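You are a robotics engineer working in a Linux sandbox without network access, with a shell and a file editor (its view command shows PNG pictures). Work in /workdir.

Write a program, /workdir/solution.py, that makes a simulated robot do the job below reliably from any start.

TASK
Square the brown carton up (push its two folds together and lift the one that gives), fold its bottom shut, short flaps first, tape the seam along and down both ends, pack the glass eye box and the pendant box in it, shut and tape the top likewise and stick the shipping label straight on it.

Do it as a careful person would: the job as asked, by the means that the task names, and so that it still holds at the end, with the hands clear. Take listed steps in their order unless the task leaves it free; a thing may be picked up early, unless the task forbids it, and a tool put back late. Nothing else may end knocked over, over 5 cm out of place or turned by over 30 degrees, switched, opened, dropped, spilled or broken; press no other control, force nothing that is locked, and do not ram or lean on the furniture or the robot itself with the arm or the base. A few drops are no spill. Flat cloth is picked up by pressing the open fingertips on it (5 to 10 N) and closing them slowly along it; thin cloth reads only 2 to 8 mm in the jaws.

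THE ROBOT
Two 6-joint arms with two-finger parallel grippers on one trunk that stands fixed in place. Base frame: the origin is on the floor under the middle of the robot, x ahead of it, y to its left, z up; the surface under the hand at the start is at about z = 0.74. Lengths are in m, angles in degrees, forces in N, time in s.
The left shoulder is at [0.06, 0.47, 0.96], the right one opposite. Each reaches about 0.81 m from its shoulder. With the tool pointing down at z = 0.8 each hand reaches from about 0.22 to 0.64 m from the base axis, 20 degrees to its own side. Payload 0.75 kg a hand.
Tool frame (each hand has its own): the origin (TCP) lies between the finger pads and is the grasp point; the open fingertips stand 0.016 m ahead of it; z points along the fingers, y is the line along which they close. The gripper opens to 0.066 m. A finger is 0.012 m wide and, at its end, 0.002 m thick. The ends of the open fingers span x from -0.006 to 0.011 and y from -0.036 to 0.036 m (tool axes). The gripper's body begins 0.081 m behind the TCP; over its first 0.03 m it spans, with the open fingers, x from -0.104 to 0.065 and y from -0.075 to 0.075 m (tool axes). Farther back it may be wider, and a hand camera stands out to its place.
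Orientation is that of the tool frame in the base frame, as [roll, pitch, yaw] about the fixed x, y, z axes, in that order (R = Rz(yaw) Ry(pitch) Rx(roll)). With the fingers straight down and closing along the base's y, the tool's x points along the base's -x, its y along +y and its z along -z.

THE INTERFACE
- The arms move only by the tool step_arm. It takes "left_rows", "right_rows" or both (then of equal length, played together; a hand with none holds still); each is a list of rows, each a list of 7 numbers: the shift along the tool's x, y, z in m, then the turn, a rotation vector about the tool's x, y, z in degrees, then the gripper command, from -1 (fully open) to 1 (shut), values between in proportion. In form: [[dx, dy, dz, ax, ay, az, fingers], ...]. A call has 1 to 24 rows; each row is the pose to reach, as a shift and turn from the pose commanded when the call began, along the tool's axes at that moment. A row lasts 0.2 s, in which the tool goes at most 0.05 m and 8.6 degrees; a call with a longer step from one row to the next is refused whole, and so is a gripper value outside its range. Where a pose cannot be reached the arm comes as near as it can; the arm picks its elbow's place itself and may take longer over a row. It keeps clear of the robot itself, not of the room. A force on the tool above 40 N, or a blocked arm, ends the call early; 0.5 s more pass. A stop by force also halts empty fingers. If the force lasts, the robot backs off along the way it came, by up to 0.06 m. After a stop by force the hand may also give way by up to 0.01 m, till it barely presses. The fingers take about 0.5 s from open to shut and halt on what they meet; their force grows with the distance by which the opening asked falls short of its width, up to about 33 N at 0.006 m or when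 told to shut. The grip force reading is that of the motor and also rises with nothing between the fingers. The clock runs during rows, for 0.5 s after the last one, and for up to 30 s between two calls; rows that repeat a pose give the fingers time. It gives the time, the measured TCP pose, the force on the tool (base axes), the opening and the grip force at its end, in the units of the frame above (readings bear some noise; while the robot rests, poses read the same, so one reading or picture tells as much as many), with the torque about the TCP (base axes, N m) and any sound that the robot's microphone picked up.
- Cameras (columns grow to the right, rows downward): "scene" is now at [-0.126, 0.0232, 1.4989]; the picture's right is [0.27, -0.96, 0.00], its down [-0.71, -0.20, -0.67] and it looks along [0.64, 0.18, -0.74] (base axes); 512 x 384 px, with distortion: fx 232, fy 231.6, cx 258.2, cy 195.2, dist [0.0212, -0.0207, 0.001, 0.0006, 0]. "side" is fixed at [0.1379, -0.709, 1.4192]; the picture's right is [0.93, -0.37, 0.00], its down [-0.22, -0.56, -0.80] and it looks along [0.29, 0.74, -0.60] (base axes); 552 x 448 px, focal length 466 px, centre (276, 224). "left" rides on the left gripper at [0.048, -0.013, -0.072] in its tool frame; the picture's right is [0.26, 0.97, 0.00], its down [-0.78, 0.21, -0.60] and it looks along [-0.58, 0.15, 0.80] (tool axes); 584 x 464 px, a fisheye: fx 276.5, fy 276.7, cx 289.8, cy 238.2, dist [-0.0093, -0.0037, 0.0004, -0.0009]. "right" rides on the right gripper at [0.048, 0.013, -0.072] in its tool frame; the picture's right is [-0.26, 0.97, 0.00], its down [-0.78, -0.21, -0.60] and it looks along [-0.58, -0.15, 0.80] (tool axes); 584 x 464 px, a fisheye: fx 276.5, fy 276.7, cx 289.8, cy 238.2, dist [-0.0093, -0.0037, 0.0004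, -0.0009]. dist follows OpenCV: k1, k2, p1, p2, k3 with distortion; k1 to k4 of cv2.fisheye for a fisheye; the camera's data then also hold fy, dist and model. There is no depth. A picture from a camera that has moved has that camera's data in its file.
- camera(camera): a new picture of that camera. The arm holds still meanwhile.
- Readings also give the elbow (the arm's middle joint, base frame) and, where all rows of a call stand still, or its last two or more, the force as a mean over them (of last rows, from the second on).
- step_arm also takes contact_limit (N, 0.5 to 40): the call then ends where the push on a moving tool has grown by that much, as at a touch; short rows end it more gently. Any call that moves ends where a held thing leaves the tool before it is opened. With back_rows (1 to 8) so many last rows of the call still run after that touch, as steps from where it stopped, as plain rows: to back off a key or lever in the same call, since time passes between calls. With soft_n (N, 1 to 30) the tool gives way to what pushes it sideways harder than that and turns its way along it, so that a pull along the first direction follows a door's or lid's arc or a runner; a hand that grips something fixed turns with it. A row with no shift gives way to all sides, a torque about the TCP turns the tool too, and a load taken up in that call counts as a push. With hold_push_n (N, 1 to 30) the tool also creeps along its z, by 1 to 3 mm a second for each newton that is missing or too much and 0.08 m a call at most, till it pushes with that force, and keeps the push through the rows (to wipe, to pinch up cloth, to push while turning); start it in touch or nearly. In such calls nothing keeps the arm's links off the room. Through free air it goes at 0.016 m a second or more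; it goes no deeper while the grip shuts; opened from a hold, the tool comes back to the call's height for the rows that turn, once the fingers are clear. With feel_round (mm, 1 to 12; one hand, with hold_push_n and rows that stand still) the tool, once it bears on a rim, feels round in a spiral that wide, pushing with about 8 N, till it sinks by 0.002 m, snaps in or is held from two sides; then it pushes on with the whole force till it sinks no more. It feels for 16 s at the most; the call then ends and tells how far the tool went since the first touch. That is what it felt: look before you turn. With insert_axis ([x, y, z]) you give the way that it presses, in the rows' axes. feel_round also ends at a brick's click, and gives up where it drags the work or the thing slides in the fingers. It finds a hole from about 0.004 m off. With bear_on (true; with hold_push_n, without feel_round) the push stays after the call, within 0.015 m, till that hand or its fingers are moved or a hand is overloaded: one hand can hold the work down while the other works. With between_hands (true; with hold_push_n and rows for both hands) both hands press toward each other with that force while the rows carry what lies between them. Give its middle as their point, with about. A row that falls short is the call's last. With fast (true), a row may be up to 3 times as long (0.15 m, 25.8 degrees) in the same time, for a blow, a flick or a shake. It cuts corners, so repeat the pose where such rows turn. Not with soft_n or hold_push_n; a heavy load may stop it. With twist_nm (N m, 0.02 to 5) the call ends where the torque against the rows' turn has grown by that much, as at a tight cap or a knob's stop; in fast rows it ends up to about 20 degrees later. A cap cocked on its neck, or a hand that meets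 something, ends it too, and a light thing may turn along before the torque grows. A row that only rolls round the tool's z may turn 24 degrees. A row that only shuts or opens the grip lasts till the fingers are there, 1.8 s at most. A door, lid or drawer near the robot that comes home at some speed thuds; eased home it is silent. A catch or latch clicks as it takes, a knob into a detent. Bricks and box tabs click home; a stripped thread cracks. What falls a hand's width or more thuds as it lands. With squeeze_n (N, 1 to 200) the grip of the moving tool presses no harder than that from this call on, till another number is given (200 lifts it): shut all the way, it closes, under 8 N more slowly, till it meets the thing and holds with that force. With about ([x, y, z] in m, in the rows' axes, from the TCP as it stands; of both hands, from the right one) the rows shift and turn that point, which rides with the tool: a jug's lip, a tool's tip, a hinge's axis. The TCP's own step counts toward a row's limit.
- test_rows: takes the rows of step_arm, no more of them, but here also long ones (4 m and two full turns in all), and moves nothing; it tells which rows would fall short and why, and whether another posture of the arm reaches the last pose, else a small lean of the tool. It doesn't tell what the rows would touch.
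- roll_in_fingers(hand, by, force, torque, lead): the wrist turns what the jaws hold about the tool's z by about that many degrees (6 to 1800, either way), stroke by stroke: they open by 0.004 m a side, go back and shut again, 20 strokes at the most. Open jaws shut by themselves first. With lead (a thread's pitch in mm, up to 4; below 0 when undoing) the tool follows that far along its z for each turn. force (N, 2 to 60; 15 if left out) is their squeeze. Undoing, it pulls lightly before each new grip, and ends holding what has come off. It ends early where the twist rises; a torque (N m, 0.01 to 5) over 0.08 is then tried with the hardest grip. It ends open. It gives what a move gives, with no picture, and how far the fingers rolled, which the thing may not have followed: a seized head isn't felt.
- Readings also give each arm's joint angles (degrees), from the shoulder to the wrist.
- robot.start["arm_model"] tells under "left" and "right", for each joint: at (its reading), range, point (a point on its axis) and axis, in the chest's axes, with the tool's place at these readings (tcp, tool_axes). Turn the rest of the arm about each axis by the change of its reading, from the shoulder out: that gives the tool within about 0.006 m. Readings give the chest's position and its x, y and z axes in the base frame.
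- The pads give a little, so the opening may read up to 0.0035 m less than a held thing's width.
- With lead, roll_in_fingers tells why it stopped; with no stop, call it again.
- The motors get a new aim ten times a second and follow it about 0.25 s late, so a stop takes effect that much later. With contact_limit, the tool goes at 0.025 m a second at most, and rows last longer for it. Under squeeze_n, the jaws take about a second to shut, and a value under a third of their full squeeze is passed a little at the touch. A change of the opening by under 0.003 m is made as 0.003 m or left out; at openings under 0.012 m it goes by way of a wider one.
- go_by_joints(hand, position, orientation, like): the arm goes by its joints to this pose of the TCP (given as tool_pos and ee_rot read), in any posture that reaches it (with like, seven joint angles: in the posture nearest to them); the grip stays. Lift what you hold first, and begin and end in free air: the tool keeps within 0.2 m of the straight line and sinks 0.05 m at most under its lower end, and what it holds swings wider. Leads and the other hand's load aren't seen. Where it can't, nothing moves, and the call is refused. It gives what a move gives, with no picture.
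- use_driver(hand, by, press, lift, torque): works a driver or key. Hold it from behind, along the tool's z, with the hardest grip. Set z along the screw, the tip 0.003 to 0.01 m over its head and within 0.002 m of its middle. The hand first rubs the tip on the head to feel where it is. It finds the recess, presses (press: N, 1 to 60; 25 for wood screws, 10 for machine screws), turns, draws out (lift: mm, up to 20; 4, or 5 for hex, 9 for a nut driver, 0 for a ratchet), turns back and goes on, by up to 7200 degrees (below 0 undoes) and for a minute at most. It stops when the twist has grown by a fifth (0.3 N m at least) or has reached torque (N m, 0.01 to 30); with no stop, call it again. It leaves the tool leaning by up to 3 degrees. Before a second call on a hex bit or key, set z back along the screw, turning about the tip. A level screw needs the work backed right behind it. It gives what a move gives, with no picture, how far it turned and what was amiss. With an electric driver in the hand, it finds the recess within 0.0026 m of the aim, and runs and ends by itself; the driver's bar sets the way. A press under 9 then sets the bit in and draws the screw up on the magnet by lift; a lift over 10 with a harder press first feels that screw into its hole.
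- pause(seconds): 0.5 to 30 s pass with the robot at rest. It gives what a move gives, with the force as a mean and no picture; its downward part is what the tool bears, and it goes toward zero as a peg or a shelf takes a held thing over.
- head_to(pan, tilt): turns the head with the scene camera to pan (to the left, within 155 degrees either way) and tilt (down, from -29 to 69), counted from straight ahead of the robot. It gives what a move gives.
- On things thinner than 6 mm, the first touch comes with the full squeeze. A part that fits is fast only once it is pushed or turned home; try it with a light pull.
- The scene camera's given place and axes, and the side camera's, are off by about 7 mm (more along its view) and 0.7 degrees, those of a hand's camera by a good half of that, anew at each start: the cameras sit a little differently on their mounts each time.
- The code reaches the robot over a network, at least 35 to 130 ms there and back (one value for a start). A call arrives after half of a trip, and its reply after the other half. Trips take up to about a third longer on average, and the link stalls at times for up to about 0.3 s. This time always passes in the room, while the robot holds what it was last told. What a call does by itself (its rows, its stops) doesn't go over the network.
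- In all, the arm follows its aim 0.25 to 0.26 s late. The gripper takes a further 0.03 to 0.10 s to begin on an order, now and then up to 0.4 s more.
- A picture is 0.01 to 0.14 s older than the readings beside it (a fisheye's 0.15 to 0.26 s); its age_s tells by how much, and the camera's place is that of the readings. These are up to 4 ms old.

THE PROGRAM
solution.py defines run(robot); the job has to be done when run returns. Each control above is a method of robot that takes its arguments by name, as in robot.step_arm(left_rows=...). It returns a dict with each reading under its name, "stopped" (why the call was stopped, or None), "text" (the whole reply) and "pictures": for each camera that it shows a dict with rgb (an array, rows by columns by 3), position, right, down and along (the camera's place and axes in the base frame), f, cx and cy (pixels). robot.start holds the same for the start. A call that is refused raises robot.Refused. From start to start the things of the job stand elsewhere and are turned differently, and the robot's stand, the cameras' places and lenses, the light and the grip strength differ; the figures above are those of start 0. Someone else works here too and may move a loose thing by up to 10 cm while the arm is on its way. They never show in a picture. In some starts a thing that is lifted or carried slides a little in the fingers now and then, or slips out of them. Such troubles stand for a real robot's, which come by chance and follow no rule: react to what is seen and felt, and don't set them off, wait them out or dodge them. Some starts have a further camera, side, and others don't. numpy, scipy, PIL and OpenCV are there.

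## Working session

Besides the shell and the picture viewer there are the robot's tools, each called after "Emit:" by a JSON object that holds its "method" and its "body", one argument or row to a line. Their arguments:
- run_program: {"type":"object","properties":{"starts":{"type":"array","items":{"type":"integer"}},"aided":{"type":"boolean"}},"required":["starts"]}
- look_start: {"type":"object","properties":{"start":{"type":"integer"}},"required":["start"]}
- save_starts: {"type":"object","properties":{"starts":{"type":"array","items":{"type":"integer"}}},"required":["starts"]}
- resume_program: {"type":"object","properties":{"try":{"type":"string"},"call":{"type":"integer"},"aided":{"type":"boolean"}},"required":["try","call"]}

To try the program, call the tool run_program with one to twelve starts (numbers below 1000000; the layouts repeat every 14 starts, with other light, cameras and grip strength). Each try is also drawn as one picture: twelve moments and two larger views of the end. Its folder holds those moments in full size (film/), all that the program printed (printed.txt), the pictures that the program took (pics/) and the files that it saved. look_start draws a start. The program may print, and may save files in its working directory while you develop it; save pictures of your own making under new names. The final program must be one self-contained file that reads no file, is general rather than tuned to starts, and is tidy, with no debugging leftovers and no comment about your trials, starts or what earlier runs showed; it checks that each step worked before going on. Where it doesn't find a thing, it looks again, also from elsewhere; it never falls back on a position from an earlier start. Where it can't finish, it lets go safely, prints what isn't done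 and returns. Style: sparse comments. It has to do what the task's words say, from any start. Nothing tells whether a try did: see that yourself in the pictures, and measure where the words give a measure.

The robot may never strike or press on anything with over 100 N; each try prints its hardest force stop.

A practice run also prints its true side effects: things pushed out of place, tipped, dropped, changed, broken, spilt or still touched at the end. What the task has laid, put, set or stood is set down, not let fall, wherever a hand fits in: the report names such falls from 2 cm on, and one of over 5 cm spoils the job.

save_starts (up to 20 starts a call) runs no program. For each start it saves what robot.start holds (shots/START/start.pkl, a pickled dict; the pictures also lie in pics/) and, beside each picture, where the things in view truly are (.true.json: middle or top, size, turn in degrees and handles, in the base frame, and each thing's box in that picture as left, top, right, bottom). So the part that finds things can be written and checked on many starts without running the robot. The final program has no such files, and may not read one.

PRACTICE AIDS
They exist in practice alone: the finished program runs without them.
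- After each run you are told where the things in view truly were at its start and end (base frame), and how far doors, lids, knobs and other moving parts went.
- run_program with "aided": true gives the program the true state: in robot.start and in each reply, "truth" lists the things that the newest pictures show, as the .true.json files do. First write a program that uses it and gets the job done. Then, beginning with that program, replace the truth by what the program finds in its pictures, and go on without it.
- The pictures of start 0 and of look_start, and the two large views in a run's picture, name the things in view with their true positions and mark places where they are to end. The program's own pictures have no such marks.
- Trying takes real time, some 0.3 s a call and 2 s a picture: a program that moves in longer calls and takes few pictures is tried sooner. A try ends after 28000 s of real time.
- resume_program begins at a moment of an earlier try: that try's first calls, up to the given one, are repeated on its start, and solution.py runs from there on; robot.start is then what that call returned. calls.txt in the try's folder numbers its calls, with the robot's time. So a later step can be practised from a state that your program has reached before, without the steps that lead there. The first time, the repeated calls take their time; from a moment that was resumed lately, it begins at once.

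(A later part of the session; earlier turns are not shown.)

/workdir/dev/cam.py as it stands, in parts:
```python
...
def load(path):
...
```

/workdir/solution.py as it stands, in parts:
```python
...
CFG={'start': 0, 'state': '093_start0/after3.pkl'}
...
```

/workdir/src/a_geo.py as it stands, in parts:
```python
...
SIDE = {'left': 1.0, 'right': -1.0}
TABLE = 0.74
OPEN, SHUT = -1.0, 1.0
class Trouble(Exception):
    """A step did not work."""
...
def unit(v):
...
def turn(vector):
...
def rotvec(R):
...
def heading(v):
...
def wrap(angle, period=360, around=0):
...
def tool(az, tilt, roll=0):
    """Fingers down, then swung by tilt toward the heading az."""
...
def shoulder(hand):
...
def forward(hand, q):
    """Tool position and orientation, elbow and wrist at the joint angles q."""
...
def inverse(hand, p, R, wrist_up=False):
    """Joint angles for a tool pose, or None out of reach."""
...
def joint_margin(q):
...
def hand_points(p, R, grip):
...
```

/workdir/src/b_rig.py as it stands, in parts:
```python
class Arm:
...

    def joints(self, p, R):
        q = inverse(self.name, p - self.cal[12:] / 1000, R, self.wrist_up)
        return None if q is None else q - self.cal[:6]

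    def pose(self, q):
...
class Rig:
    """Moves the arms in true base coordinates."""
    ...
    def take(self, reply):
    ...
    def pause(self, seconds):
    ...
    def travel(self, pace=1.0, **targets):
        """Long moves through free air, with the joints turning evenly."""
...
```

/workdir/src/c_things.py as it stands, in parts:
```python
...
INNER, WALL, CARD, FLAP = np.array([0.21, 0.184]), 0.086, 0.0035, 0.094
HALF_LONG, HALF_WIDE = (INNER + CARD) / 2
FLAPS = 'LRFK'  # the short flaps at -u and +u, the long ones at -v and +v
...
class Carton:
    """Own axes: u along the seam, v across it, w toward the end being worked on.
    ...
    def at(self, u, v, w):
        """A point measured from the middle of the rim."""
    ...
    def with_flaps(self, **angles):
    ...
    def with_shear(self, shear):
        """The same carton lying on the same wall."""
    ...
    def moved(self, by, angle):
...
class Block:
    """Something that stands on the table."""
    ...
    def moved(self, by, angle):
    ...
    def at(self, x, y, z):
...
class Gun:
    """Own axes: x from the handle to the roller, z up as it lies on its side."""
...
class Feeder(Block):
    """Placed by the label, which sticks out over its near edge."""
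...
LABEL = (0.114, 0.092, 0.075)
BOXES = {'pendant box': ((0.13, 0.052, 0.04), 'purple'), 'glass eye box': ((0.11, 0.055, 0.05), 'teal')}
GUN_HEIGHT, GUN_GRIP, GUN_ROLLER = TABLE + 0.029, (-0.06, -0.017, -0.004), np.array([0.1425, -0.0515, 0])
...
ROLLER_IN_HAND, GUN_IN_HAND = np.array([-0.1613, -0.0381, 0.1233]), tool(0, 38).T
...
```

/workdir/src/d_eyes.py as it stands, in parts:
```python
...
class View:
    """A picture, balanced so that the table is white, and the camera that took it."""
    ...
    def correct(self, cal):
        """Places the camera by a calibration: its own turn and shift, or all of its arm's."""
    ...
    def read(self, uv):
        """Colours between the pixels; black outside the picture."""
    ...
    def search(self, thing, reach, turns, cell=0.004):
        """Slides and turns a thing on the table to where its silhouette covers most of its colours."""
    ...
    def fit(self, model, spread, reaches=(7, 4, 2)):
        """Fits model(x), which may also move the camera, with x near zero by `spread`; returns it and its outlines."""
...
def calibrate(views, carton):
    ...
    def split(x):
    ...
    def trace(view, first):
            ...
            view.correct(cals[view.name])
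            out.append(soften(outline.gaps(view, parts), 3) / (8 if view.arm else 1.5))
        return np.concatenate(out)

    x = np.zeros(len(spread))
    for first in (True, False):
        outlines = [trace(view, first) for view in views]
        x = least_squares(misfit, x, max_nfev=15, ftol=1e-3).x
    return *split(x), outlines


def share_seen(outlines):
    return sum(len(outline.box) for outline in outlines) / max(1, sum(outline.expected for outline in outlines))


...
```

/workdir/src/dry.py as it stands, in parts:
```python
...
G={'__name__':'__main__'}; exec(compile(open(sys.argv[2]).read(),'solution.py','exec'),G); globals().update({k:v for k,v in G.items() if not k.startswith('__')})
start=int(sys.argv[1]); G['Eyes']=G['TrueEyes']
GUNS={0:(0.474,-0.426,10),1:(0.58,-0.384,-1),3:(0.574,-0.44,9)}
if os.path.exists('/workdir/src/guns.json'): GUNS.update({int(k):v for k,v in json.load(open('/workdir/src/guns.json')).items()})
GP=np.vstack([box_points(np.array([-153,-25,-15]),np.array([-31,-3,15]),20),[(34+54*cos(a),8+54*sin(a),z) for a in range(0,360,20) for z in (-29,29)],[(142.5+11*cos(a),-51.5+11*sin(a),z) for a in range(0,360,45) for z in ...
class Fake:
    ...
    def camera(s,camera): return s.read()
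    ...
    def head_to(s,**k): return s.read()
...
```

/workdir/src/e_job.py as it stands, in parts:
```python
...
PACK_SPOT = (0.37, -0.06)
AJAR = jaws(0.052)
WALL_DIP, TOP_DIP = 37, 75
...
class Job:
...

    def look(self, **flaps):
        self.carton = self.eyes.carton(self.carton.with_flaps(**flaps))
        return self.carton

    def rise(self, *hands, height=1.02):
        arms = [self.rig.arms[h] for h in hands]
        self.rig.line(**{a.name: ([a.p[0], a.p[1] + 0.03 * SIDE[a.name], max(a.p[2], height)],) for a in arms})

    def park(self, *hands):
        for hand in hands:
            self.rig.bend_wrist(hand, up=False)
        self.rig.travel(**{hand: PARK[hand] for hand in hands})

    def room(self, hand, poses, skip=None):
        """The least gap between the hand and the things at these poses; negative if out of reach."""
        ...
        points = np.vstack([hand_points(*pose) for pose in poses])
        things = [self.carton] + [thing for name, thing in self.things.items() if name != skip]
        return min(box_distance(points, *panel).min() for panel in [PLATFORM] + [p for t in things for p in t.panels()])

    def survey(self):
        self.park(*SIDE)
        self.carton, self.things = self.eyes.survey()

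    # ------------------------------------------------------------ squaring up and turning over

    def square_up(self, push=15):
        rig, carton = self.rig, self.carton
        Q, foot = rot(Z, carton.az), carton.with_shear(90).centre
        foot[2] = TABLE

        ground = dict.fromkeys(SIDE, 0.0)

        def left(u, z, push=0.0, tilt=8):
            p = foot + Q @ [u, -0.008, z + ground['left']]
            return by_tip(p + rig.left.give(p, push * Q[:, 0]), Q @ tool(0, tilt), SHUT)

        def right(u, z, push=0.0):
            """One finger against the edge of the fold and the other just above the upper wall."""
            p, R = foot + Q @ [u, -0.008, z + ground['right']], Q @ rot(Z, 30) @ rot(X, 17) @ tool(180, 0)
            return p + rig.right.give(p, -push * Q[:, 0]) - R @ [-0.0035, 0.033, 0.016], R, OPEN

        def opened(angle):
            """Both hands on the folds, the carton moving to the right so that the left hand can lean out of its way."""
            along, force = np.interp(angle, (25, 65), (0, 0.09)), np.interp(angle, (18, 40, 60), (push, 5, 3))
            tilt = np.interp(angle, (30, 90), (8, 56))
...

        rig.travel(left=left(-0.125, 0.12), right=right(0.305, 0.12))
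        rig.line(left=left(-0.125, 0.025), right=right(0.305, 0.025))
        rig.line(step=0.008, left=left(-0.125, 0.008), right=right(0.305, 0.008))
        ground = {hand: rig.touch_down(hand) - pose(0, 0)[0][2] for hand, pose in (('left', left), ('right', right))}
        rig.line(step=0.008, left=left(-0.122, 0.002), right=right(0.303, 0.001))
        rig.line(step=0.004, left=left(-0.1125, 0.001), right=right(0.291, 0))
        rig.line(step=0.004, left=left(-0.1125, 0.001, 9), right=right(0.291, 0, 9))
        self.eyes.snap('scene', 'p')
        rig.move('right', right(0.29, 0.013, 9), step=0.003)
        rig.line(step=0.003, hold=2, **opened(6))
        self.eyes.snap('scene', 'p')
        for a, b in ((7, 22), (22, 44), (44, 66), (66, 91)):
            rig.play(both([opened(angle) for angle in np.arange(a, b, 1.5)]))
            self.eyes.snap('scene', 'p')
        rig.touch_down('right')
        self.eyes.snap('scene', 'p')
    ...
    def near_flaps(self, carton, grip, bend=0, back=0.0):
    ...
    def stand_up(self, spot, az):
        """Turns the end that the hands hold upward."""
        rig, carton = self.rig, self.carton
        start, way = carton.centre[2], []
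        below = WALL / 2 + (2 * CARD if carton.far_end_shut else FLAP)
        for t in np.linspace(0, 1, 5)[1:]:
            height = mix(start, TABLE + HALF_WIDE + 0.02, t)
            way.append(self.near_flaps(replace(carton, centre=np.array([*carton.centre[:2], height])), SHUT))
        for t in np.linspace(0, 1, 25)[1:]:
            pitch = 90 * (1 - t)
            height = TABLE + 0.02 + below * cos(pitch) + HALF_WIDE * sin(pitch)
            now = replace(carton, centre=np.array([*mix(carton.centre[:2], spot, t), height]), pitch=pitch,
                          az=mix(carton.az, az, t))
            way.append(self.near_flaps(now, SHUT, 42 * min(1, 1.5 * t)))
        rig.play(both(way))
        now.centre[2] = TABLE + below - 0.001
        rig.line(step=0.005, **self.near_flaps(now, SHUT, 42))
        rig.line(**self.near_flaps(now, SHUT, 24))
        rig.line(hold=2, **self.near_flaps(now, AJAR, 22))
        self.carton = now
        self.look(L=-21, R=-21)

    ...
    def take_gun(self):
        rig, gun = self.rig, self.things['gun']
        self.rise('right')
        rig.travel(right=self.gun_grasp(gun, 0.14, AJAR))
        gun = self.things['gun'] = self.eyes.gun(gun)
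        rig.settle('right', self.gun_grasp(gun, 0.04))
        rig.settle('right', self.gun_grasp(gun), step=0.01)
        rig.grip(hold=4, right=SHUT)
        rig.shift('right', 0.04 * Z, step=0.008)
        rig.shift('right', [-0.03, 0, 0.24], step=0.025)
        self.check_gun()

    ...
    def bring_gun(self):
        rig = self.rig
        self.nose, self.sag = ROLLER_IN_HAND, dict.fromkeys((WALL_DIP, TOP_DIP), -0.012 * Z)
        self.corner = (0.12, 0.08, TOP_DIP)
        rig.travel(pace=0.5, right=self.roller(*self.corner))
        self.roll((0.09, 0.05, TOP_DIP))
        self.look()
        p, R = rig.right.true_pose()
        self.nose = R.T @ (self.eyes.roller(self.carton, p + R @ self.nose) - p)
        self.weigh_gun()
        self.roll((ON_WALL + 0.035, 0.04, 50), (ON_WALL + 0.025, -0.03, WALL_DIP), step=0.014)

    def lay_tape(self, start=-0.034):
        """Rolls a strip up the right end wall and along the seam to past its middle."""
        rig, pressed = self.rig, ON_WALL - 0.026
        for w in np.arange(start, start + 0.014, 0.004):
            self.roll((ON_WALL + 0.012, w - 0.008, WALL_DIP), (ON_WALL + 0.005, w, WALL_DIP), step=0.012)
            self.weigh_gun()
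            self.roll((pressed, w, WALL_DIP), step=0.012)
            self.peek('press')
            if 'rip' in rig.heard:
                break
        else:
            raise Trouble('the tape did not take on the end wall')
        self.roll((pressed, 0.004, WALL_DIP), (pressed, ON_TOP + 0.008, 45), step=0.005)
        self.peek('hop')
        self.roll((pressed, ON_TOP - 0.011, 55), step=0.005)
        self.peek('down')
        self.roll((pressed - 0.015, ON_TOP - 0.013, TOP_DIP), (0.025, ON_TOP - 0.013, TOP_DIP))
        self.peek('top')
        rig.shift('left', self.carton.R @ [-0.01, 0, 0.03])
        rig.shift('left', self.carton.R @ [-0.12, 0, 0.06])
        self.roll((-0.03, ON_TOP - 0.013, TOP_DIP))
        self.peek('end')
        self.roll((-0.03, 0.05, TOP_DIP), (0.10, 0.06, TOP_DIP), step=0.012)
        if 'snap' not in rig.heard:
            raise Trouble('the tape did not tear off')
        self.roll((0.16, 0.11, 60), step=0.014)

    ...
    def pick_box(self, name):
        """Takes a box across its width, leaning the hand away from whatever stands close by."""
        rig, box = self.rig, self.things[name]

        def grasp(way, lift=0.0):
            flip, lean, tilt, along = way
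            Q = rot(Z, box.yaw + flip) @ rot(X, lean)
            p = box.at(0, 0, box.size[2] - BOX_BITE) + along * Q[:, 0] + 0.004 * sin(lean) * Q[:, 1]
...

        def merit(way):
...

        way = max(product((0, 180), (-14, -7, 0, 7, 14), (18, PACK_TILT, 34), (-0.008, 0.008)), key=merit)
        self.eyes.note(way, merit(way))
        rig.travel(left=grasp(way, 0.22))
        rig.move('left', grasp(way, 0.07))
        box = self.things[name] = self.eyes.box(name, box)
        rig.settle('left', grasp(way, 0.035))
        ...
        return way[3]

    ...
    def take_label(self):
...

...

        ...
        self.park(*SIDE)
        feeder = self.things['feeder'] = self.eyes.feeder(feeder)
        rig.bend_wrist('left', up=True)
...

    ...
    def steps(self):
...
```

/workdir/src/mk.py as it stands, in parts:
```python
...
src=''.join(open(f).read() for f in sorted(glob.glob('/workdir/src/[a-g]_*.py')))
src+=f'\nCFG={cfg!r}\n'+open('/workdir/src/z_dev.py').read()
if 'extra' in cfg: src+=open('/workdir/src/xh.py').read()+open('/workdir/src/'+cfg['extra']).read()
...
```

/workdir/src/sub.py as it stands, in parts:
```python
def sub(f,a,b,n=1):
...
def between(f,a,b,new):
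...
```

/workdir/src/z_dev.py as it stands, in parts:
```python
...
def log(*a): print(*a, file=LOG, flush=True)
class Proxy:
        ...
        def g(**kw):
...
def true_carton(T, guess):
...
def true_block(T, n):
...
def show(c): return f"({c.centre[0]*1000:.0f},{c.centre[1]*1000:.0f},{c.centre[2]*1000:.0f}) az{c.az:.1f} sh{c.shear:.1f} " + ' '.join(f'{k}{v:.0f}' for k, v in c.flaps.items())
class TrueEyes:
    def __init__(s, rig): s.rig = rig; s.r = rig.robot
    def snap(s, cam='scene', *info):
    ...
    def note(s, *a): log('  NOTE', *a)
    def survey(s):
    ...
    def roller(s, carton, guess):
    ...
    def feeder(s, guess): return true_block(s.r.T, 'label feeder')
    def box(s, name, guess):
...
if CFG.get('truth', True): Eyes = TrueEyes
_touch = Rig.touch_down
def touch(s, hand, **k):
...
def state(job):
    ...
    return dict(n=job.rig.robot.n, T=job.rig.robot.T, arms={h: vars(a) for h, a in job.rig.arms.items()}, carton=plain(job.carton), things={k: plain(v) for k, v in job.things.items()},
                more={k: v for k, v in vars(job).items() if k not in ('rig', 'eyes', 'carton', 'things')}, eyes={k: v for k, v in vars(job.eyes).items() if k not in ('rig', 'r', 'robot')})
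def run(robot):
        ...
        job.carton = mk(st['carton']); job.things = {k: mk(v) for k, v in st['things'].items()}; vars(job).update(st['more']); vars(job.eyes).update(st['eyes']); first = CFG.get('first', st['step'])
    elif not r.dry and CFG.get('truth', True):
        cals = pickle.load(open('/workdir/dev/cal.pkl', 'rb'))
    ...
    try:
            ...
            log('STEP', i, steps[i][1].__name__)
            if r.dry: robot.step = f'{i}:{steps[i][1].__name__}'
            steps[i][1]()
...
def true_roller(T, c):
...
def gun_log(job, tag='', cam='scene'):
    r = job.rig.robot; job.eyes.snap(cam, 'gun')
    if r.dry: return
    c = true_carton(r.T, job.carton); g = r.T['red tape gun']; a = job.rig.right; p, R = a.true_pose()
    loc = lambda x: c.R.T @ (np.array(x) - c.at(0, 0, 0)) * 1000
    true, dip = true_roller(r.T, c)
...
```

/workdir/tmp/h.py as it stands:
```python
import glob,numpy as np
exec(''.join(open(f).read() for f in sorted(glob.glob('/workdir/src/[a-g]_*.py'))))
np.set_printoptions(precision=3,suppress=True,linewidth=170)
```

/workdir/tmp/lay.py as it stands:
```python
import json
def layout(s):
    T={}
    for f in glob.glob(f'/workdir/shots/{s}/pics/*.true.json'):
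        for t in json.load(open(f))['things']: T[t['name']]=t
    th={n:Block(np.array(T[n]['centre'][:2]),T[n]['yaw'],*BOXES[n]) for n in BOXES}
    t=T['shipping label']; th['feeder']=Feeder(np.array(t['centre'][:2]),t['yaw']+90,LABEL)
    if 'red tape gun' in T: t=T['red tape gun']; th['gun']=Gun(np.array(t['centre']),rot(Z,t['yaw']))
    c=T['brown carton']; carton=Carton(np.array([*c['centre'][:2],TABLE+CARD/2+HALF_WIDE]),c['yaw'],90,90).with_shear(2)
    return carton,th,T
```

View /workdir/tmp/m.png

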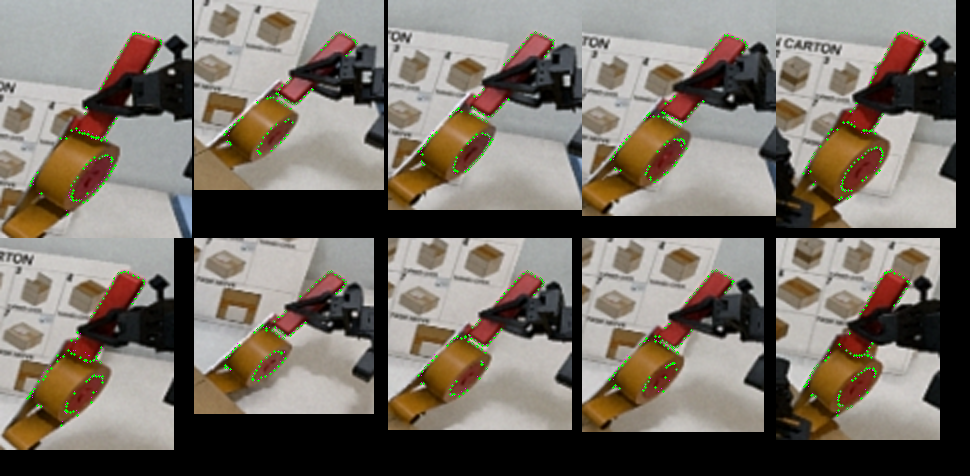

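```bash
cd /workdir; cat > tmp/t2.py <<'E'
exec(open('/workdir/tmp/v.py').read())
h='left'; s=1; AIM=np.array([0.41,-0.03,TABLE])
CAM=np.array([0.048,-0.013,-0.072]); AL=unit([-0.58,0.15,0.8])
def tp(q,c):
    p,R=forward(h,q+c[:6])[:2]; return p+c[12:]/1000,R
def cam(q,c):
    p,R=tp(q,c); return p+R@(CAM+c[9:12]/1000),R@turn(c[6:9])
def J(f,q):
    p0,R0=f(q,np.zeros(15)); return np.array([np.r_[(p-p0)*1000,rotvec(R@R0.T)] for e in np.eye(15) for p,R in [f(q,e*0.1)]]).T/0.1,p0
C=[]
for az,tilt,roll in product((-120,-90,-60,-30,0),(0,20,40,60,75),range(-150,181,30)):
    if tilt==0 and az!=-60: continue
    R=tool(az,tilt,roll); al=R@AL
    if al[2]>-0.6: continue
    p=AIM-al*0.33-R@CAM; q=inverse(h,p,R)
    if joint_margin(q)<12 or q[4]<18 or abs(q[3])>110 or abs(q[5])>150 or q[2]<30: continue
    P=hand_points(p,R,-1)
    if P[:,2].min()<0.89 or P[:,0].max()>0.62 or forward(h,q)[3][2]<0.93: continue
    A,pc=J(cam,q); A=np.c_[A,np.zeros((6,3))]; A[0,15]=A[1,16]=-1; A[5,17]=-1; A[:3,17]=-np.cross(Z,pc-AIM)*1000*np.pi/180
    C.append(((az,tilt,roll),q,A/np.r_[[2]*3,[0.3]*3][:,None]))
print(len(C))
W=[inverse(h,np.array(p),R) for p,R in [((0.41,0.06,0.76),tool(-90,8)),((0.3,0.03,0.88),tool(0,72,0)),((0.41,0.06,0.98),tool(90,25,90)),((0.39,0,0.93),tool(-88,48)),((0.34,-0.02,0.93),tool(-5,5)),((0.35,0.2,0.78),tool(0,26)),((0.35,0.2,0.78),tool(90,26)),((0.38,-0.06,0.79),tool(0,26)),((0.45,0.4,0.77),tool(0,26)),((0.5,0.2,1.05),tool(-45,70,90))]]
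B=[]
for q in W:
    if q is None: continue
    A,p=J(tp,q); A=np.c_[A,np.zeros((6,3))]; A[0,15]=A[1,16]=-1; A[5,17]=-1; A[:3,17]=-np.cross(Z,p-AIM)*1000*np.pi/180; B.append(A*np.r_[1,1,1,2,2,2][:,None])
B=np.vstack(B); H0=np.diag(1/np.r_[ARM_SPREAD,20,20,3]**2)
cost=lambda S:np.sqrt(np.trace(B@np.linalg.inv(H0+sum(C[i][2].T@C[i][2] for i in S))@B.T)/len(B)*6)
for n in (5,6,8,12):
    S=[]
    for _ in range(n): S.append(min(range(len(C)),key=lambda i:cost(S+[i])+(i in S)))
    for _ in range(2):
        for k in range(n): S[k]=min(range(len(C)),key=lambda i:cost(S[:k]+S[k+1:]+[i])+(i in S[:k]+S[k+1:]))
    print(n,round(cost(S),2))
    if n==8:
        for i in S: print(C[i][0],C[i][1].round())
E
python3 tmp/t2.py
```

```text
33
5 2.74
6 2.53
8 2.31
(-60, 0, -30) [66. 32. 68. -0. 80. 36.]
(-120, 60, -150) [29. 38. 72. 61. 81. 42.]
(0, 60, -150) [  81.   45.   58.  -62.   76. -112.]
(-60, 20, -90) [ 70.  35.  65.  -4.  61. 101.]
(-90, 60, -150) [ 37.  16. 109.  81.  45.  39.]
(-60, 20, 120) [  39.   43.   50.    8.   68. -143.]
(-30, 60, 180) [ 68.  12. 115. -91.  32. -67.]
(-90, 40, 150) [ 36.  47.  45.  35.  66. 148.]
12 2.04
```

```bash
cd /workdir/src; python3 - <<'E'
from sub import *
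s=open('d_eyes.py').read(); i=s.index('def share_seen')
open('d_eyes.py','w').write(s[:i]+'''class Eyes:
    def __init__(self, rig):
        self.rig, self.head = rig, np.zeros(6)

    def view(self, camera='scene'):
        arm = self.rig.arms.get(camera)
        view = View(self.rig.robot.camera(camera=camera)['pictures'][camera], arm)
        view.correct(arm.cal if arm else self.head)
        return view

    def thing(self, guess, camera='scene', reach=0.12, turns=range(-32, 33, 8), view=None):
        """The thing where the camera sees it now, or None."""
        view = view or self.view(camera)
        rough = view.search(guess, reach, turns)[0]
        rough, score = view.search(rough, 0.03, range(-9, 10, 3), 0.003)
        thing, outlines = view.fit(lambda x: rough.moved(x[:2], x[2]), (0.01, 0.01, 5), (10, 5, 3) if view.arm else (4, 2, 2))
        return thing if self.accept(thing, view, score, outlines) else None

    def carton(self, guess):
        view = self.view()
        rough = view.search(guess, 0.12, range(-30, 31, 5))[0]
        rough, score = view.search(rough, 0.03, range(-4, 5, 2))

        def model(x):
            carton = rough.moved(x[:2], x[2]).with_flaps(**{name: guess.flaps[name] + by for name, by in zip(FLAPS, x[4:])})
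            return carton.with_shear(guess.shear + x[3]) if guess.pitch else replace(carton, shear=90 + x[3])

        carton, outlines = view.fit(model, np.r_[0.006, 0.006, 2, 8 if guess.pitch else 2, [5] * 4], (5, 3, 2))
        return carton if self.accept(carton, view, score, outlines) else None

    def held_gun(self, guess):
        """Fits the gun as it hangs in the jaws, turning it about the place where they hold it."""
        view, held = self.view(), guess.at(*GUN_GRIP)

        def model(x):
            R = guess.R @ turn(x[:3])
            return Gun(held + guess.R @ x[3:] - R @ GUN_GRIP, R)

        gun, outlines = view.fit(model, (3, 3, 4, 0.008, 0.003, 0.005), (10, 6, 3, 2))
        return gun if self.accept(gun, view, 1, outlines) else None

    def accept(self, thing, view, score, outlines):
        return score > 0.3 and sum(len(o.box) for o in outlines) > 0.25 * sum(o.expected for o in outlines)
''')
sub('d_eyes.py',"    return *split(x), outlines","    return split(x)")
between('e_job.py',"    def look(self, **flaps):","    def rise(","""    def look(self, **flaps):
        guess = self.carton.with_flaps(**flaps)
        self.carton = self.eyes.carton(guess) or self.eyes.carton(guess) or guess
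        return self.carton

    def look_for(self, name, hand=None):
        guess = self.things[name]
        thing = self.eyes.thing(guess, hand or 'scene')
        if thing is None:
            raise Trouble(f'the {name} is not to be seen')
        self.things[name] = thing
        return thing

""")
between('e_job.py',"    def survey(self):","    # ------------------------------------------------------------ squaring",'''    def survey(self):
        """Finds the flat carton, calibrates the arms and the scene camera on it, and finds the other things."""
        rig, eyes = self.rig, self.eyes
        self.park(*SIDE)
        rig.take(rig.robot.head_to(pan=0, tilt=48))
        flat = Carton(np.array([0.41, 0, TABLE + HALF_WIDE + CARD / 2]), -90, 90).with_shear(FLAT)
        views = [eyes.view()]
        flat = eyes.thing(flat, reach=0.25, turns=range(-48, 49, 6), view=views[0])
        for hand, arm in rig.arms.items():
            swing = -SIDE[hand] * heading(flat.centre - shoulder(hand)) - 55
            for q in VIEWPOINTS:
                rig.travel(**{hand: arm.pose(q + swing * np.eye(6)[0])})
                rig.pause(0.5)
                views.append(eyes.view(hand))
            self.park(hand)
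        cals, self.carton = calibrate(views, flat)
        eyes.head = cals['scene']
        for hand, arm in rig.arms.items():
            arm.recalibrate(cals[hand])
        view = eyes.view()
        guesses = {'gun': Gun(np.array([0.5, -0.36, GUN_HEIGHT]), np.eye(3)), 'feeder': Feeder(np.array([0.5, 0.2]), 0, LABEL),
                   **{name: Block(np.array([0.42, 0.2]), 0, *BOXES[name]) for name in BOXES}}
        self.things = {name: eyes.thing(guess, reach=0.25, turns=range(-90, 90, 9), view=view) for name, guess in guesses.items()}

''')
sub('e_job.py',"AJAR = jaws","""VIEWPOINTS = [(39, 43, 50, 8, 68, -143), (81, 45, 58, -62, 76, -112), (68, 12, 115, -91, 32, -67), (66, 32, 68, 0, 80, 36),
              (37, 16, 109, 81, 45, 39), (29, 38, 72, 61, 81, 42), (70, 35, 65, -4, 61, 101), (36, 47, 45, 35, 66, 148)]
FLAT = 2
AJAR = jaws""")
sub('b_rig.py',"    def joints(self, p, R):","""    def recalibrate(self, cal):
        q = self.joints(self.p, self.R)
        self.cal = cal
        self.p, self.R = self.pose(q)

    def joints(self, p, R):""")
sub('e_job.py',"gun = self.things['gun'] = self.eyes.gun(gun)","gun = self.look_for('gun', 'right')")
sub('e_job.py',"box = self.things[name] = self.eyes.box(name, box)","box = self.look_for(name, 'left')")
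sub('e_job.py',"feeder = self.things['feeder'] = self.eyes.feeder(feeder)","feeder = self.look_for('feeder')")
sub('e_job.py',"""        self.nose = R.T @ (self.eyes.roller(self.carton, p + R @ self.nose) - p)
""","""        gun = self.eyes.held_gun(Gun(p + R @ (self.nose - GUN_IN_HAND @ GUN_ROLLER), R @ GUN_IN_HAND))
        self.nose = R.T @ (gun.at(*GUN_ROLLER) - p)
""")
sub('e_job.py',"(2 * CARD if carton.far_end_shut else FLAP)","(CARD / 2 if carton.far_end_shut else FLAP)")
sub('e_job.py',"""        now.centre[2] = TABLE + below - 0.001
        rig.line(step=0.005, **self.near_flaps(now, SHUT, 42))""","""        now.centre[2] = TABLE + below
        rig.line(step=0.005, **self.near_flaps(now, SHUT, 42))""")
sub('e_job.py',"start=-0.034","start=-0.030")
sub('e_job.py',"self.eyes.snap('scene', 'p')","self.snap()",0)
sub('e_job.py',"self.eyes.note(","self.note(",0)
between('z_dev.py',"class TrueEyes:","_touch = Rig.touch_down",'''RealEyes = Eyes
TRUE_NAME = {'purple': 'pendant box', 'teal': 'glass eye box'}
def true_like(T, thing):
    if isinstance(thing, Carton): return true_carton(T, thing)
    n = 'red tape gun' if isinstance(thing, Gun) else 'label feeder' if isinstance(thing, Feeder) else TRUE_NAME[thing.colour]
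    b = true_block(T, n)
    if n in BOXES: b.yaw = wrap(b.yaw, 180, thing.yaw)
    return b
I = lambda v: ','.join(str(int(round(x))) for x in v)
class Eyes(RealEyes):
    def view(s, camera='scene'):
        r = s.rig.robot
        if r.dry: r.camera(camera=camera); return None
        v = RealEyes.view(s, camera)
        pickle.dump((r.o['pictures'][camera], dict(r.T), s.head, {h: (a.q, a.cal, a.reading, a.width) for h, a in s.rig.arms.items()}), open(f'see{r.n:03d}.pkl', 'wb'))
        return v
    def thing(s, guess, camera='scene', **k):
        r = s.rig.robot
        if not r.dry: return RealEyes.thing(s, guess, camera, **k)
        if 'view' not in k: s.view(camera)
        if isinstance(guess, Carton): c = r.T['brown carton']; return Carton(np.array([*c['centre'][:2], TABLE + CARD / 2 + HALF_WIDE]), c['yaw'], 90, 90).with_shear(2)
        return true_like(r.T, guess)
    def carton(s, guess):
        if s.rig.robot.dry: s.view(); return guess
        pickle.dump(vars(guess), open(f'guess{s.rig.robot.n + 1:03d}.pkl', 'wb'))
        return RealEyes.carton(s, guess)
    def held_gun(s, guess):
        if s.rig.robot.dry: s.view(); return guess
        s.prior = guess; return RealEyes.held_gun(s, guess)
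    def accept(s, thing, view, score, outlines):
        ok = RealEyes.accept(s, thing, view, score, outlines); r = s.rig.robot; T = r.T
        line = f"  SEE {r.n} {'' if ok else 'REJECTED '}{view.name[0]} q{score:.2f}/{sum(len(o.box) for o in outlines) / max(1, sum(o.expected for o in outlines)):.2f} "
        line += show(thing) if isinstance(thing, Carton) else f"{getattr(thing, 'colour', None) or type(thing).__name__} ({I(1000 * thing.at(0, 0, 0))}) y{thing.yaw:.0f}"
        try:
            t = true_like(T, thing)
            if isinstance(thing, Carton):
                line += f" | e{I(1000 * (thing.centre - t.centre))} a{thing.az - t.az:.1f} TRUE sh{t.shear:.0f} " + ' '.join(f'{k}{v:.0f}' for k, v in t.flaps.items()) + f" t{T['brown carton']['tilt']}"
                if thing.far_end_shut and thing.pitch == 0 and 'box' in str(getattr(r, 'step', '')):
                    line += ''.join(f" {n[0]}({I(t.R.T @ (T[n]['centre'] - t.at(0, 0, -WALL)) * 1000)})y{wrap(T[n]['yaw'] - t.az, 180):.0f}t{T[n]['tilt']}" for n in BOXES)
            elif score == 1:
                c = true_carton(T, r.job.carton); true = true_roller(T, c)[0]; loc = lambda x: c.R.T @ (x - c.at(0, 0, 0)) * 1000; g = s.prior
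                line += f" | true {I(true)} e{I(loc(thing.at(*GUN_ROLLER)) - true)} vs prior {I(1000 * g.R.T @ (thing.at(*GUN_ROLLER) - g.at(*GUN_ROLLER)))} rot {I(rotvec(g.R.T @ thing.R))}"
            else: line += f" | e{I(1000 * (thing.at(0, 0, 0) - t.at(0, 0, 0))[:2])} a{thing.yaw - t.yaw:.1f}"
        except KeyError: pass
        log(line); return ok
_calibrate = calibrate
def calibrate(views, carton):
    if views[0] is None: return dict(left=np.zeros(15), right=np.zeros(15), scene=np.zeros(6)), carton
    cals, c = _calibrate(views, carton)
    for k, v in cals.items(): log('  CAL', k, np.round(v, 1))
    return cals, c
def _snap(job):
    r = job.rig.robot
    if not r.T or r.dry or not CFG.get('peek', 1): return
    h = job.rig.heard; job.eyes.view(); t = r.T; job.rig.heard = h
    log('  PEEK', r.n, t['brown carton']['centre'], t['brown carton']['yaw'], t['brown carton']['tilt'], 'sh', t['brown carton left wall']['now'])
Job.snap = _snap; Job.note = lambda job, *a: log('  NOTE', *a)
''')
between('z_dev.py',"    elif not r.dry and CFG.get('truth', True):","    try:\n        steps","    r.job = job\n    if r.dry: robot.job = job\n")
sub('z_dev.py',"            if r.dry: robot.step = f'{i}:{steps[i][1].__name__}'","            r.step = steps[i][0]\n            if r.dry: robot.step = f'{i}:{steps[i][1].__name__}'")
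sub('z_dev.py',"""    r = job.rig.robot; job.eyes.snap(cam, 'gun')
    if r.dry: return
""","""    r = job.rig.robot
    if r.dry or not r.T or not CFG.get('peek', 1): return
    job.eyes.view(cam)
""")
sub('z_dev.py',"if k not in ('rig', 'r', 'robot')","if k == 'head'")
sub('dry.py',"; G['Eyes']=G['TrueEyes']","")
import json; g=json.load(open('/workdir/tmp/guns.json')); json.dump({k:v for k,v in g.items() if int(k)<14},open('guns.json','w'))
E
python3 mk.py dry=0,2,9,10 last=0 | cut -c1-200; python3 mk.py
```

```text
[0] calls 60 t 98
[2] calls 60 t 98
[9] calls 60 t 98
[10] calls 60 t 98
```

Emit:
{"method": "run_program", "body": {
  "starts": [0,1,3],
  "aided": true
}}

```text
start 0: the program ran to its end; ended at 1171 s after 631 calls; force stops 0; side effects: none; picture: runs/095_start0/film.png
truly, at the start (base frame, m): brown carton middle [0.412, -0.028, 0.742], turned -90.0 degrees; glass eye box middle [0.297, 0.156, 0.765], turned -52.0 degrees; brown carton inside top [0.375, -0.028, 0.836], turned -90.0 degrees; pendant box middle [0.402, 0.206, 0.76], turned 94.0 degrees; shipping label middle [0.51, 0.18, 0.815], turned -90.0 degrees; brown carton left bottom flap middle [0.326, -0.015, 0.749], turned to 0.0 degrees (shut 90.0, open 0.0); brown carton front bottom flap middle [0.322, -0.028, 0.742], turned to 0.0 degrees (shut 90.0, open 0.0); brown carton left wall middle [0.412, -0.015, 0.749], turned to 2.0 degrees (shut 90.0, open 0.0); brown carton back bottom flap middle [0.322, -0.212, 0.752], turned to 0.0 degrees (shut 90.0, open 0.0); brown carton back wall middle [0.412, -0.212, 0.752], turned to 178.0 degrees (shut 90.0, open 0.0); brown carton right bottom flap middle [0.326, -0.225, 0.745], turned to -0.0 degrees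 (shut 90.0, open 0.0); brown carton left top flap middle [0.498, -0.015, 0.749], turned to 0.0 degrees (shut 90.0, open 0.0); brown carton front top flap middle [0.502, -0.028, 0.742], turned to 0.0 degrees (shut 90.0, open 0.0); brown carton right wall middle [0.412, -0.225, 0.745], turned to 2.0 degrees (shut 90.0, open 0.0); brown carton back top flap middle [0.502, -0.212, 0.752], turned to 0.0 degrees (shut 90.0, open 0.0); brown carton right top flap middle [0.498, -0.225, 0.745], turned to -0.0 degrees (shut 90.0, open 0.0)
truly, at the end (base frame, m): glass eye box middle [0.337, -0.053, 0.772], turned -129.0 degrees; brown carton inside top [0.379, -0.077, 0.748], turned -45.0 degrees; pendant box middle [0.398, -0.107, 0.767], turned 45.0 degrees; shipping label middle [0.408, -0.051, 0.83], turned -135.0 degrees; brown carton back top flap middle [0.349, -0.114, 0.828], turned to 90.0 degrees (shut 90.0, open 0.0); brown carton back wall middle [0.316, -0.148, 0.785], turned to 91.4 degrees (shut 90.0, open 0.0); brown carton right top flap middle [0.423, -0.122, 0.824], turned to 90.0 degrees (shut 90.0, open 0.0); brown carton right wall middle [0.457, -0.154, 0.785], turned to 88.6 degrees (shut 90.0, open 0.0); red tape gun middle [0.477, -0.429, 0.769], turned 12.0 degrees; brown carton left top flap middle [0.339, -0.036, 0.824], turned to 90.0 degrees (shut 90.0, open 0.0); brown carton back bottom flap middle [0.349, -0.114, 0.742], turned to 90.0 degrees (shut 90.0, open 0.0); brown carton front top flap middle [0.413, -0.044, 0.828], turned to 90.2 degrees (shut 90.0, open 0.0); brown carton right bottom flap middle [0.423, -0.122, 0.745], turned to 89.7 degrees (shut 90.0, open 0.0); label feeder middle [0.536, 0.18, 0.777], turned -90.0 degrees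; brown carton left wall middle [0.305, -0.004, 0.785], turned to 88.6 degrees (shut 90.0, open 0.0); brown carton left bottom flap middle [0.339, -0.036, 0.745], turned to 89.7 degrees (shut 90.0, open 0.0)
truly, parts that move: brown carton left bottom flap turns from 90 (shut) to 0 (open) degrees: 0 at the start, -41.5 to 94.4 on the way, 89.7 at the end; brown carton front bottom flap turns from 90 (shut) to 0 (open) degrees: 0 at the start, -1.7 to 90.3 on the way, 90 at the end; brown carton left wall turns from 90 (shut) to 0 (open) degrees: 2 at the start, 2 to 135 on the way, 88.6 at the end; brown carton back bottom flap turns from 90 (shut) to 0 (open) degrees: 0 at the start, -3.5 to 90.3 on the way, 90 at the end; brown carton back wall turns from 90 (shut) to 0 (open) degrees: 178 at the start, 45 to 178 on the way, 91.4 at the end; brown carton right bottom flap turns from 90 (shut) to 0 (open) degrees: -0 at the start, -41.2 to 92.3 on the way, 89.7 at the end; brown carton left top flap turns from 90 (shut) to 0 (open) degrees: 0 at the start, -41.8 to 94 on the way, 90 at the end; brown carton front top flap turns from 90 (shut) to 0 (open) degrees: 0 at the start, -1.9 to 90.4 on the way, 90.2 at the end

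start 1: the program ran to its end; ended at 714 s after 389 calls; force stops 0; side effects: none; picture: runs/095_start1/film.png
truly, at the start (base frame, m): brown carton middle [0.39, -0.009, 0.742], turned -88.0 degrees; glass eye box middle [0.313, 0.257, 0.765], turned 107.0 degrees; brown carton inside top [0.352, -0.01, 0.836], turned -88.0 degrees; pendant box middle [0.423, 0.271, 0.76], turned -88.0 degrees; shipping label middle [0.579, 0.175, 0.815], turned -74.0 degrees; brown carton left bottom flap middle [0.303, 0.001, 0.749], turned to 0.0 degrees (shut 90.0, open 0.0); brown carton front bottom flap middle [0.299, -0.012, 0.742], turned to 0.0 degrees (shut 90.0, open 0.0); brown carton left wall middle [0.389, 0.004, 0.749], turned to 2.0 degrees (shut 90.0, open 0.0); brown carton back bottom flap middle [0.306, -0.197, 0.752], turned to 0.0 degrees (shut 90.0, open 0.0); brown carton back wall middle [0.396, -0.193, 0.752], turned to 178.0 degrees (shut 90.0, open 0.0); brown carton left top flap middle [0.475, 0.007, 0.749], turned to 0.0 degrees (shut 90.0, open 0.0); brown carton front top flap middle [0.48, -0.005, 0.742], turned to 0.0 degrees (shut 90.0, open 0.0); brown carton back top flap middle [0.486, -0.19, 0.752], turned to 0.0 degrees (shut 90.0, open 0.0); label feeder middle [0.604, 0.182, 0.777], turned -74.0 degrees
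truly, at the end (base frame, m): brown carton middle [0.278, -0.061, 0.785], turned 91.0 degrees; glass eye box middle [0.385, -0.097, 0.772], turned -175.0 degrees; brown carton inside top [0.372, -0.06, 0.748], turned 91.0 degrees; pendant box middle [0.422, 0.272, 0.76], turned -88.0 degrees; shipping label middle [0.579, 0.175, 0.815], turned -74.0 degrees; label feeder middle [0.604, 0.182, 0.777], turned -74.0 degrees; brown carton right top flap middle [0.37, 0.066, 0.868], turned to -20.0 degrees (shut 90.0, open 0.0); brown carton right wall middle [0.371, 0.05, 0.785], turned to 88.3 degrees (shut 90.0, open 0.0); brown carton left top flap middle [0.375, -0.18, 0.868], turned to -20.0 degrees (shut 90.0, open 0.0); brown carton right bottom flap middle [0.372, 0.003, 0.746], turned to 89.7 degrees (shut 90.0, open 0.0); brown carton front top flap middle [0.279, -0.061, 0.875], turned to 1.2 degrees (shut 90.0, open 0.0); brown carton left wall middle [0.374, -0.164, 0.785], turned to 88.3 degrees (shut 90.0, open 0.0); brown carton back wall middle [0.466, -0.053, 0.785], turned to 91.7 degrees (shut 90.0, open 0.0); brown carton back bottom flap middle [0.419, -0.054, 0.742], turned to 89.9 degrees (shut 90.0, open 0.0); brown carton back top flap middle [0.468, -0.053, 0.875], turned to -1.2 degrees (shut 90.0, open 0.0); brown carton front bottom flap middle [0.325, -0.06, 0.742], turned to 89.9 degrees (shut 90.0, open 0.0)
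truly, parts that move: brown carton left bottom flap turns from 90 (shut) to 0 (open) degrees: 0 at the start, -40.3 to 94 on the way, 89.7 at the end; brown carton front bottom flap turns from 90 (shut) to 0 (open) degrees: 0 at the start, -0.6 to 90.4 on the way, 89.9 at the end; brown carton left wall turns from 90 (shut) to 0 (open) degrees: 2 at the start, 2 to 135 on the way, 88.3 at the end; brown carton back bottom flap turns from 90 (shut) to 0 (open) degrees: 0 at the start, -4.2 to 90.3 on the way, 89.9 at the end; brown carton back wall turns from 90 (shut) to 0 (open) degrees: 178 at the start, 45 to 178 on the way, 91.7 at the end; brown carton left top flap turns from 90 (shut) to 0 (open) degrees: 0 at the start, -40.4 to 0.9 on the way, -20 at the end; brown carton front top flap turns from 90 (shut) to 0 (open) degrees: 0 at the start, -2.8 to 3.6 on the way, 1.2 at the end; brown carton back top flap turns from 90 (shut) to 0 (open) degrees: 0 at the start, -5 to 3.6 on the way, -1.2 at the end

start 3: the program ran to its end; ended at 142 s after 81 calls; force stops 1, the hardest at 49 N; side effects: carton right is still touched; carton left is still touched; picture: runs/095_start3/film.png
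truly, at the start (base frame, m): brown carton middle [0.408, -0.042, 0.742], turned -76.0 degrees; glass eye box middle [0.307, 0.154, 0.765], turned -81.0 degrees; brown carton inside top [0.372, -0.051, 0.836], turned -76.0 degrees; pendant box middle [0.402, 0.176, 0.76], turned -92.0 degrees; shipping label middle [0.559, 0.195, 0.815], turned -115.0 degrees; label feeder middle [0.583, 0.184, 0.777], turned -115.0 degrees; brown carton left bottom flap middle [0.321, -0.05, 0.749], turned to 0.0 degrees (shut 90.0, open 0.0); brown carton front bottom flap middle [0.32, -0.063, 0.742], turned to 0.0 degrees (shut 90.0, open 0.0); brown carton left wall middle [0.405, -0.03, 0.749], turned to 2.0 degrees (shut 90.0, open 0.0); brown carton back bottom flap middle [0.364, -0.243, 0.752], turned to 0.0 degrees (shut 90.0, open 0.0); brown carton back wall middle [0.451, -0.222, 0.752], turned to 178.0 degrees (shut 90.0, open 0.0); brown carton left top flap middle [0.489, -0.01, 0.749], turned to 0.0 degrees (shut 90.0, open 0.0); brown carton front top flap middle [0.495, -0.021, 0.742], turned to 0.0 degrees (shut 90.0, open 0.0); brown carton back top flap middle [0.539, -0.201, 0.752], turned to 0.0 degrees (shut 90.0, open 0.0)
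truly, at the end (base frame, m): brown carton middle [0.426, -0.078, 0.779], turned -77.0 degrees; glass eye box middle [0.307, 0.154, 0.765], turned -81.0 degrees; brown carton inside top [0.382, -0.053, 0.867], turned -77.0 degrees; pendant box middle [0.402, 0.176, 0.76], turned -92.0 degrees; shipping label middle [0.559, 0.195, 0.815], turned -115.0 degrees; brown carton right wall middle [0.466, -0.257, 0.854], turned to 2.1 degrees (shut 90.0, open 0.0); brown carton left wall middle [0.422, -0.064, 0.782], turned to 2.1 degrees (shut 90.0, open 0.0); brown carton back wall middle [0.463, -0.242, 0.856], turned to 177.9 degrees (shut 90.0, open 0.0); brown carton right top flap middle [0.55, -0.237, 0.854], turned to -0.0 degrees (shut 90.0, open 0.0); brown carton left bottom flap middle [0.338, -0.083, 0.782], turned to 0.0 degrees (shut 90.0, open 0.0); brown carton back top flap middle [0.551, -0.223, 0.856], turned to 0.0 degrees (shut 90.0, open 0.0); brown carton left top flap middle [0.507, -0.045, 0.782], turned to 0.0 degrees (shut 90.0, open 0.0); brown carton front bottom flap middle [0.338, -0.098, 0.779], turned to -0.0 degrees (shut 90.0, open 0.0); brown carton right bottom flap middle [0.382, -0.275, 0.854], turned to -0.0 degrees (shut 90.0, open 0.0); brown carton back bottom flap middle [0.375, -0.262, 0.856], turned to 0.0 degrees (shut 90.0, open 0.0); brown carton front top flap middle [0.514, -0.058, 0.78], turned to 0.2 degrees (shut 90.0, open 0.0)
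truly, parts that move: brown carton left bottom flap turns from 90 (shut) to 0 (open) degrees: 0 at the start, 0 to 0 on the way, 0 at the end; brown carton front bottom flap turns from 90 (shut) to 0 (open) degrees: 0 at the start, 0 to 0 on the way, -0 at the end; brown carton left wall turns from 90 (shut) to 0 (open) degrees: 2 at the start, 2 to 2.1 on the way, 2.1 at the end; brown carton back bottom flap turns from 90 (shut) to 0 (open) degrees: 0 at the start, 0 to 0 on the way, 0 at the end; brown carton back wall turns from 90 (shut) to 0 (open) degrees: 178 at the start, 177.9 to 178 on the way, 177.9 at the end; brown carton left top flap turns from 90 (shut) to 0 (open) degrees: 0 at the start, 0 to 0 on the way, 0 at the end; brown carton front top flap turns from 90 (shut) to 0 (open) degrees: 0 at the start, 0 to 0.2 on the way, 0.2 at the end; brown carton back top flap turns from 90 (shut) to 0 (open) degrees: 0 at the start, 0 to 0 on the way, 0 at the end
```

```bash
cd /workdir; RUN=runs/095_start1 N=22 W=170 ./lg; RUN=runs/095_start3 N=32 W=150 ./lg | grep -v "^[0-9]* [0-9]*s [lr]([0-9]*,-\?[0-9]*,[19][0-9][0-9]"
```

```text
runs/095_start1
372 687s l(382,-100,943) e-1,1,-7 r1 F-1,1,0 w54.3  
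373 688s l(389,-100,923) e1,2,-5 r1 F0,-1,0 w54.3  
  SEE 374 s q0.58/0.54 (372,-61,785) az-88.5 sh90.7 L-21 R-18 F1 K-1 | e0,-4,0 a0.4 TRUE sh88 L-20 R-20 F1 K-1 t90 p(-327,57,18)y1t0 g(41,13,160)y90t16
375 691s l(389,-100,813) e0,2,-5 r1 F0,-2,-1 w54.3  
376 692s l(389,-100,795) e1,2,-1 r0 F-1,0,4 w54.3  
  SEE 377 s q0.61/0.71 (372,-61,785) az-88.5 sh91.1 L-20 R-19 F1 K-1 | e0,-4,0 a0.7 TRUE sh88 L-20 R-20 F1 K-1 t90 p(-327,55,18)y1t0 g(42,13,37)y-90t16
378 694s l(389,-100,795) e1,2,-4 r1 F-2,4,2 w66.1  
  SEE 379 s q0.62/0.74 (372,-61,785) az-88.4 sh91.1 L-20 R-19 F1 K-1 | e0,-4,0 a0.8 TRUE sh88 L-20 R-20 F1 K-1 t90 p(-327,55,18)y1t0 g(43,13,30)y-87t0
380 698s l(389,-100,933) e0,1,-4 r0 F-2,4,-1 w66.1  
381 699s l(371,-1,988) e1,3,-4 r1 F1,-2,-1 w66.1  
  SEE 382 s q0.81/0.70 (373,-61,785) az-88.4 sh91.1 L-20 R-19 F1 K-1 | e0,-4,0 a0.8 TRUE sh88 L-20 R-20 F1 K-1 t90 p(-327,55,18)y1t0 g(40,12,30)y-86t0
SAVED after19 call 382
STEP 20 <lambda>
  NOTE (0, 0, 26, 0.008) 0.014
383 705s l(423,259,994) e1,0,-2 r0 F5,-1,1 w66.1  
384 706s l(423,259,844) e1,1,1 r0 F0,0,2 w66.1  
  SEE 385 l q0.66/0.39 purple (427,272,740) y-88 | e4,1 a-0.1
386 707s l(427,264,809) e1,1,0 r0 F0,-1,2 w66.1  
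387 709s l(427,264,774) e0,1,-1 r1 F0,0,2 w66.1  
388 712s l(427,264,774) e1,1,-1 r0 F-1,0,6 w50.9  
389 714s l(426,266,803) e0,0,0 r0 F2,0,-2 w41.4  stopped in row 4 (left hand): the held thing left the tool; the commanded pose is now the measured one
ERROR Trouble('stopped in row 4 (left hand): the held thing left the tool; the commanded pose is now the measured one') <lambda>:1417 pack:1322 pick_box:1316 shift:312 mo
runs/095_start3
  CAL left [ 0.  -0.2 -0.1  0.8 -0.6 -1.5  0.2 -0.   0.  -1.1 -1.3 -1.5 -0.8  1.8 -0.4]
  CAL right [-1.1 -0.5  0.3  3.4  0.3  1.6  0.2 -0.2 -0.1 -2.1  2.8  3.6  0.5 -2.7 -0.1]
  CAL scene [ 0.2 -0.1 -0.1 -1.3 -0.8 -1.2]
  SEE 60 s q0.68/0.90 Gun (578,-438,769) y10 | e4,2 a1.0
  SEE 60 s q0.75/0.63 Feeder (556,195,740) y-23 | e-3,0 a2.0
  SEE 60 s q0.64/0.83 purple (401,174,740) y-89 | e-1,-2 a2.6
  SEE 60 s q0.69/0.78 teal (307,152,740) y-79 | e0,-2 a1.5
SAVED after0 call 60
STEP 1 square_up
61 118s l(370,76,876) e-2,-2,0 r0 F-3,4,1 w0.0 r(493,-326,885) e2,0,0 r0 F-4,-2,1 w65.9  
62 119s l(370,76,781) e-2,-2,-1 r0 F0,-1,1 w0.0 r(493,-326,790) e1,-1,1 r0 F1,1,1 w65.9  
63 120s l(370,76,764) e-2,-2,-1 r0 F0,0,1 w0.0 r(493,-326,773) e1,0,0 r0 F3,1,2 w65.9  
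64 121s l(370,76,761) e-3,-1,-1 r0 F0,0,2 w0.0  
65 122s l(370,76,758) e-3,-1,-1 r0 F-1,2,7 w0.0  
66 123s l(370,76,755) e-3,-1,2 r0 F-4,5,10 w0.0  
67 124s r(493,-326,770) e0,0,-1 r0 F0,0,2 w65.9  
68 125s r(493,-326,767) e1,-1,0 r0 F-1,0,6 w65.9  
69 126s r(493,-326,764) e1,-1,3 r1 F-5,-2,12 w65.9  
70 127s l(371,73,759) e1,-2,2 r0 F-1,2,0 w0.0 r(492,-324,768) e-1,-2,-1 r0 F3,0,-2 w65.8  
71 128s l(373,64,758) e0,0,0 r0 F-3,4,1 w0.0 r(489,-312,767) e0,0,0 r0 F-2,-1,1 w65.9  
72 130s l(368,56,758) e5,6,-1 r1 F-4,8,2 w0.0 r(484,-296,767) e6,-14,1 r1 F-2,-5,1 w65.9  
  PEEK 73 [0.408, -0.042, 0.742] -76.0 0 sh 2.0
74 131s r(484,-295,780) e5,-14,-2 r1 F2,-6,-3 w65.9  
75 133s l(364,50,759) e9,12,-2 r2 F-5,12,4 w0.0 r(480,-285,780) e12,-24,-1 r2 F4,-8,-2 w65.9  
  PEEK 76 [0.409, -0.041, 0.745] -76.0 2 sh 2.0
77 136s l(365,52,759) e9,11,-2 r2 F-3,7,5 w0.0 r(478,-277,825) e12,-27,0 r1 F1,-9,-1 w65.9  
  PEEK 78 [0.408, -0.041, 0.757] -76.0 8 sh 2.0
79 139s l(379,23,761) e8,15,-3 r2 F-2,10,7 w0.0 r(485,-298,886) e8,-20,0 r1 F1,-6,-1 w65.9  
  PEEK 80 [0.42, -0.065, 0.775] -77.0 17 sh 2.1
81 142s l(393,25,759) e0,0,0 r0 F-4,6,8 w0.0 r(497,-325,910) e0,0,0 r0 F0,0,1 w65.9  stopped in row 8 (left hand): the force on the tool passed its li
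ERROR Trouble('stopped in row 8 (left hand): the force on the tool passed its limit at 49 N (the readings are from after the stop); the commanded pose
```

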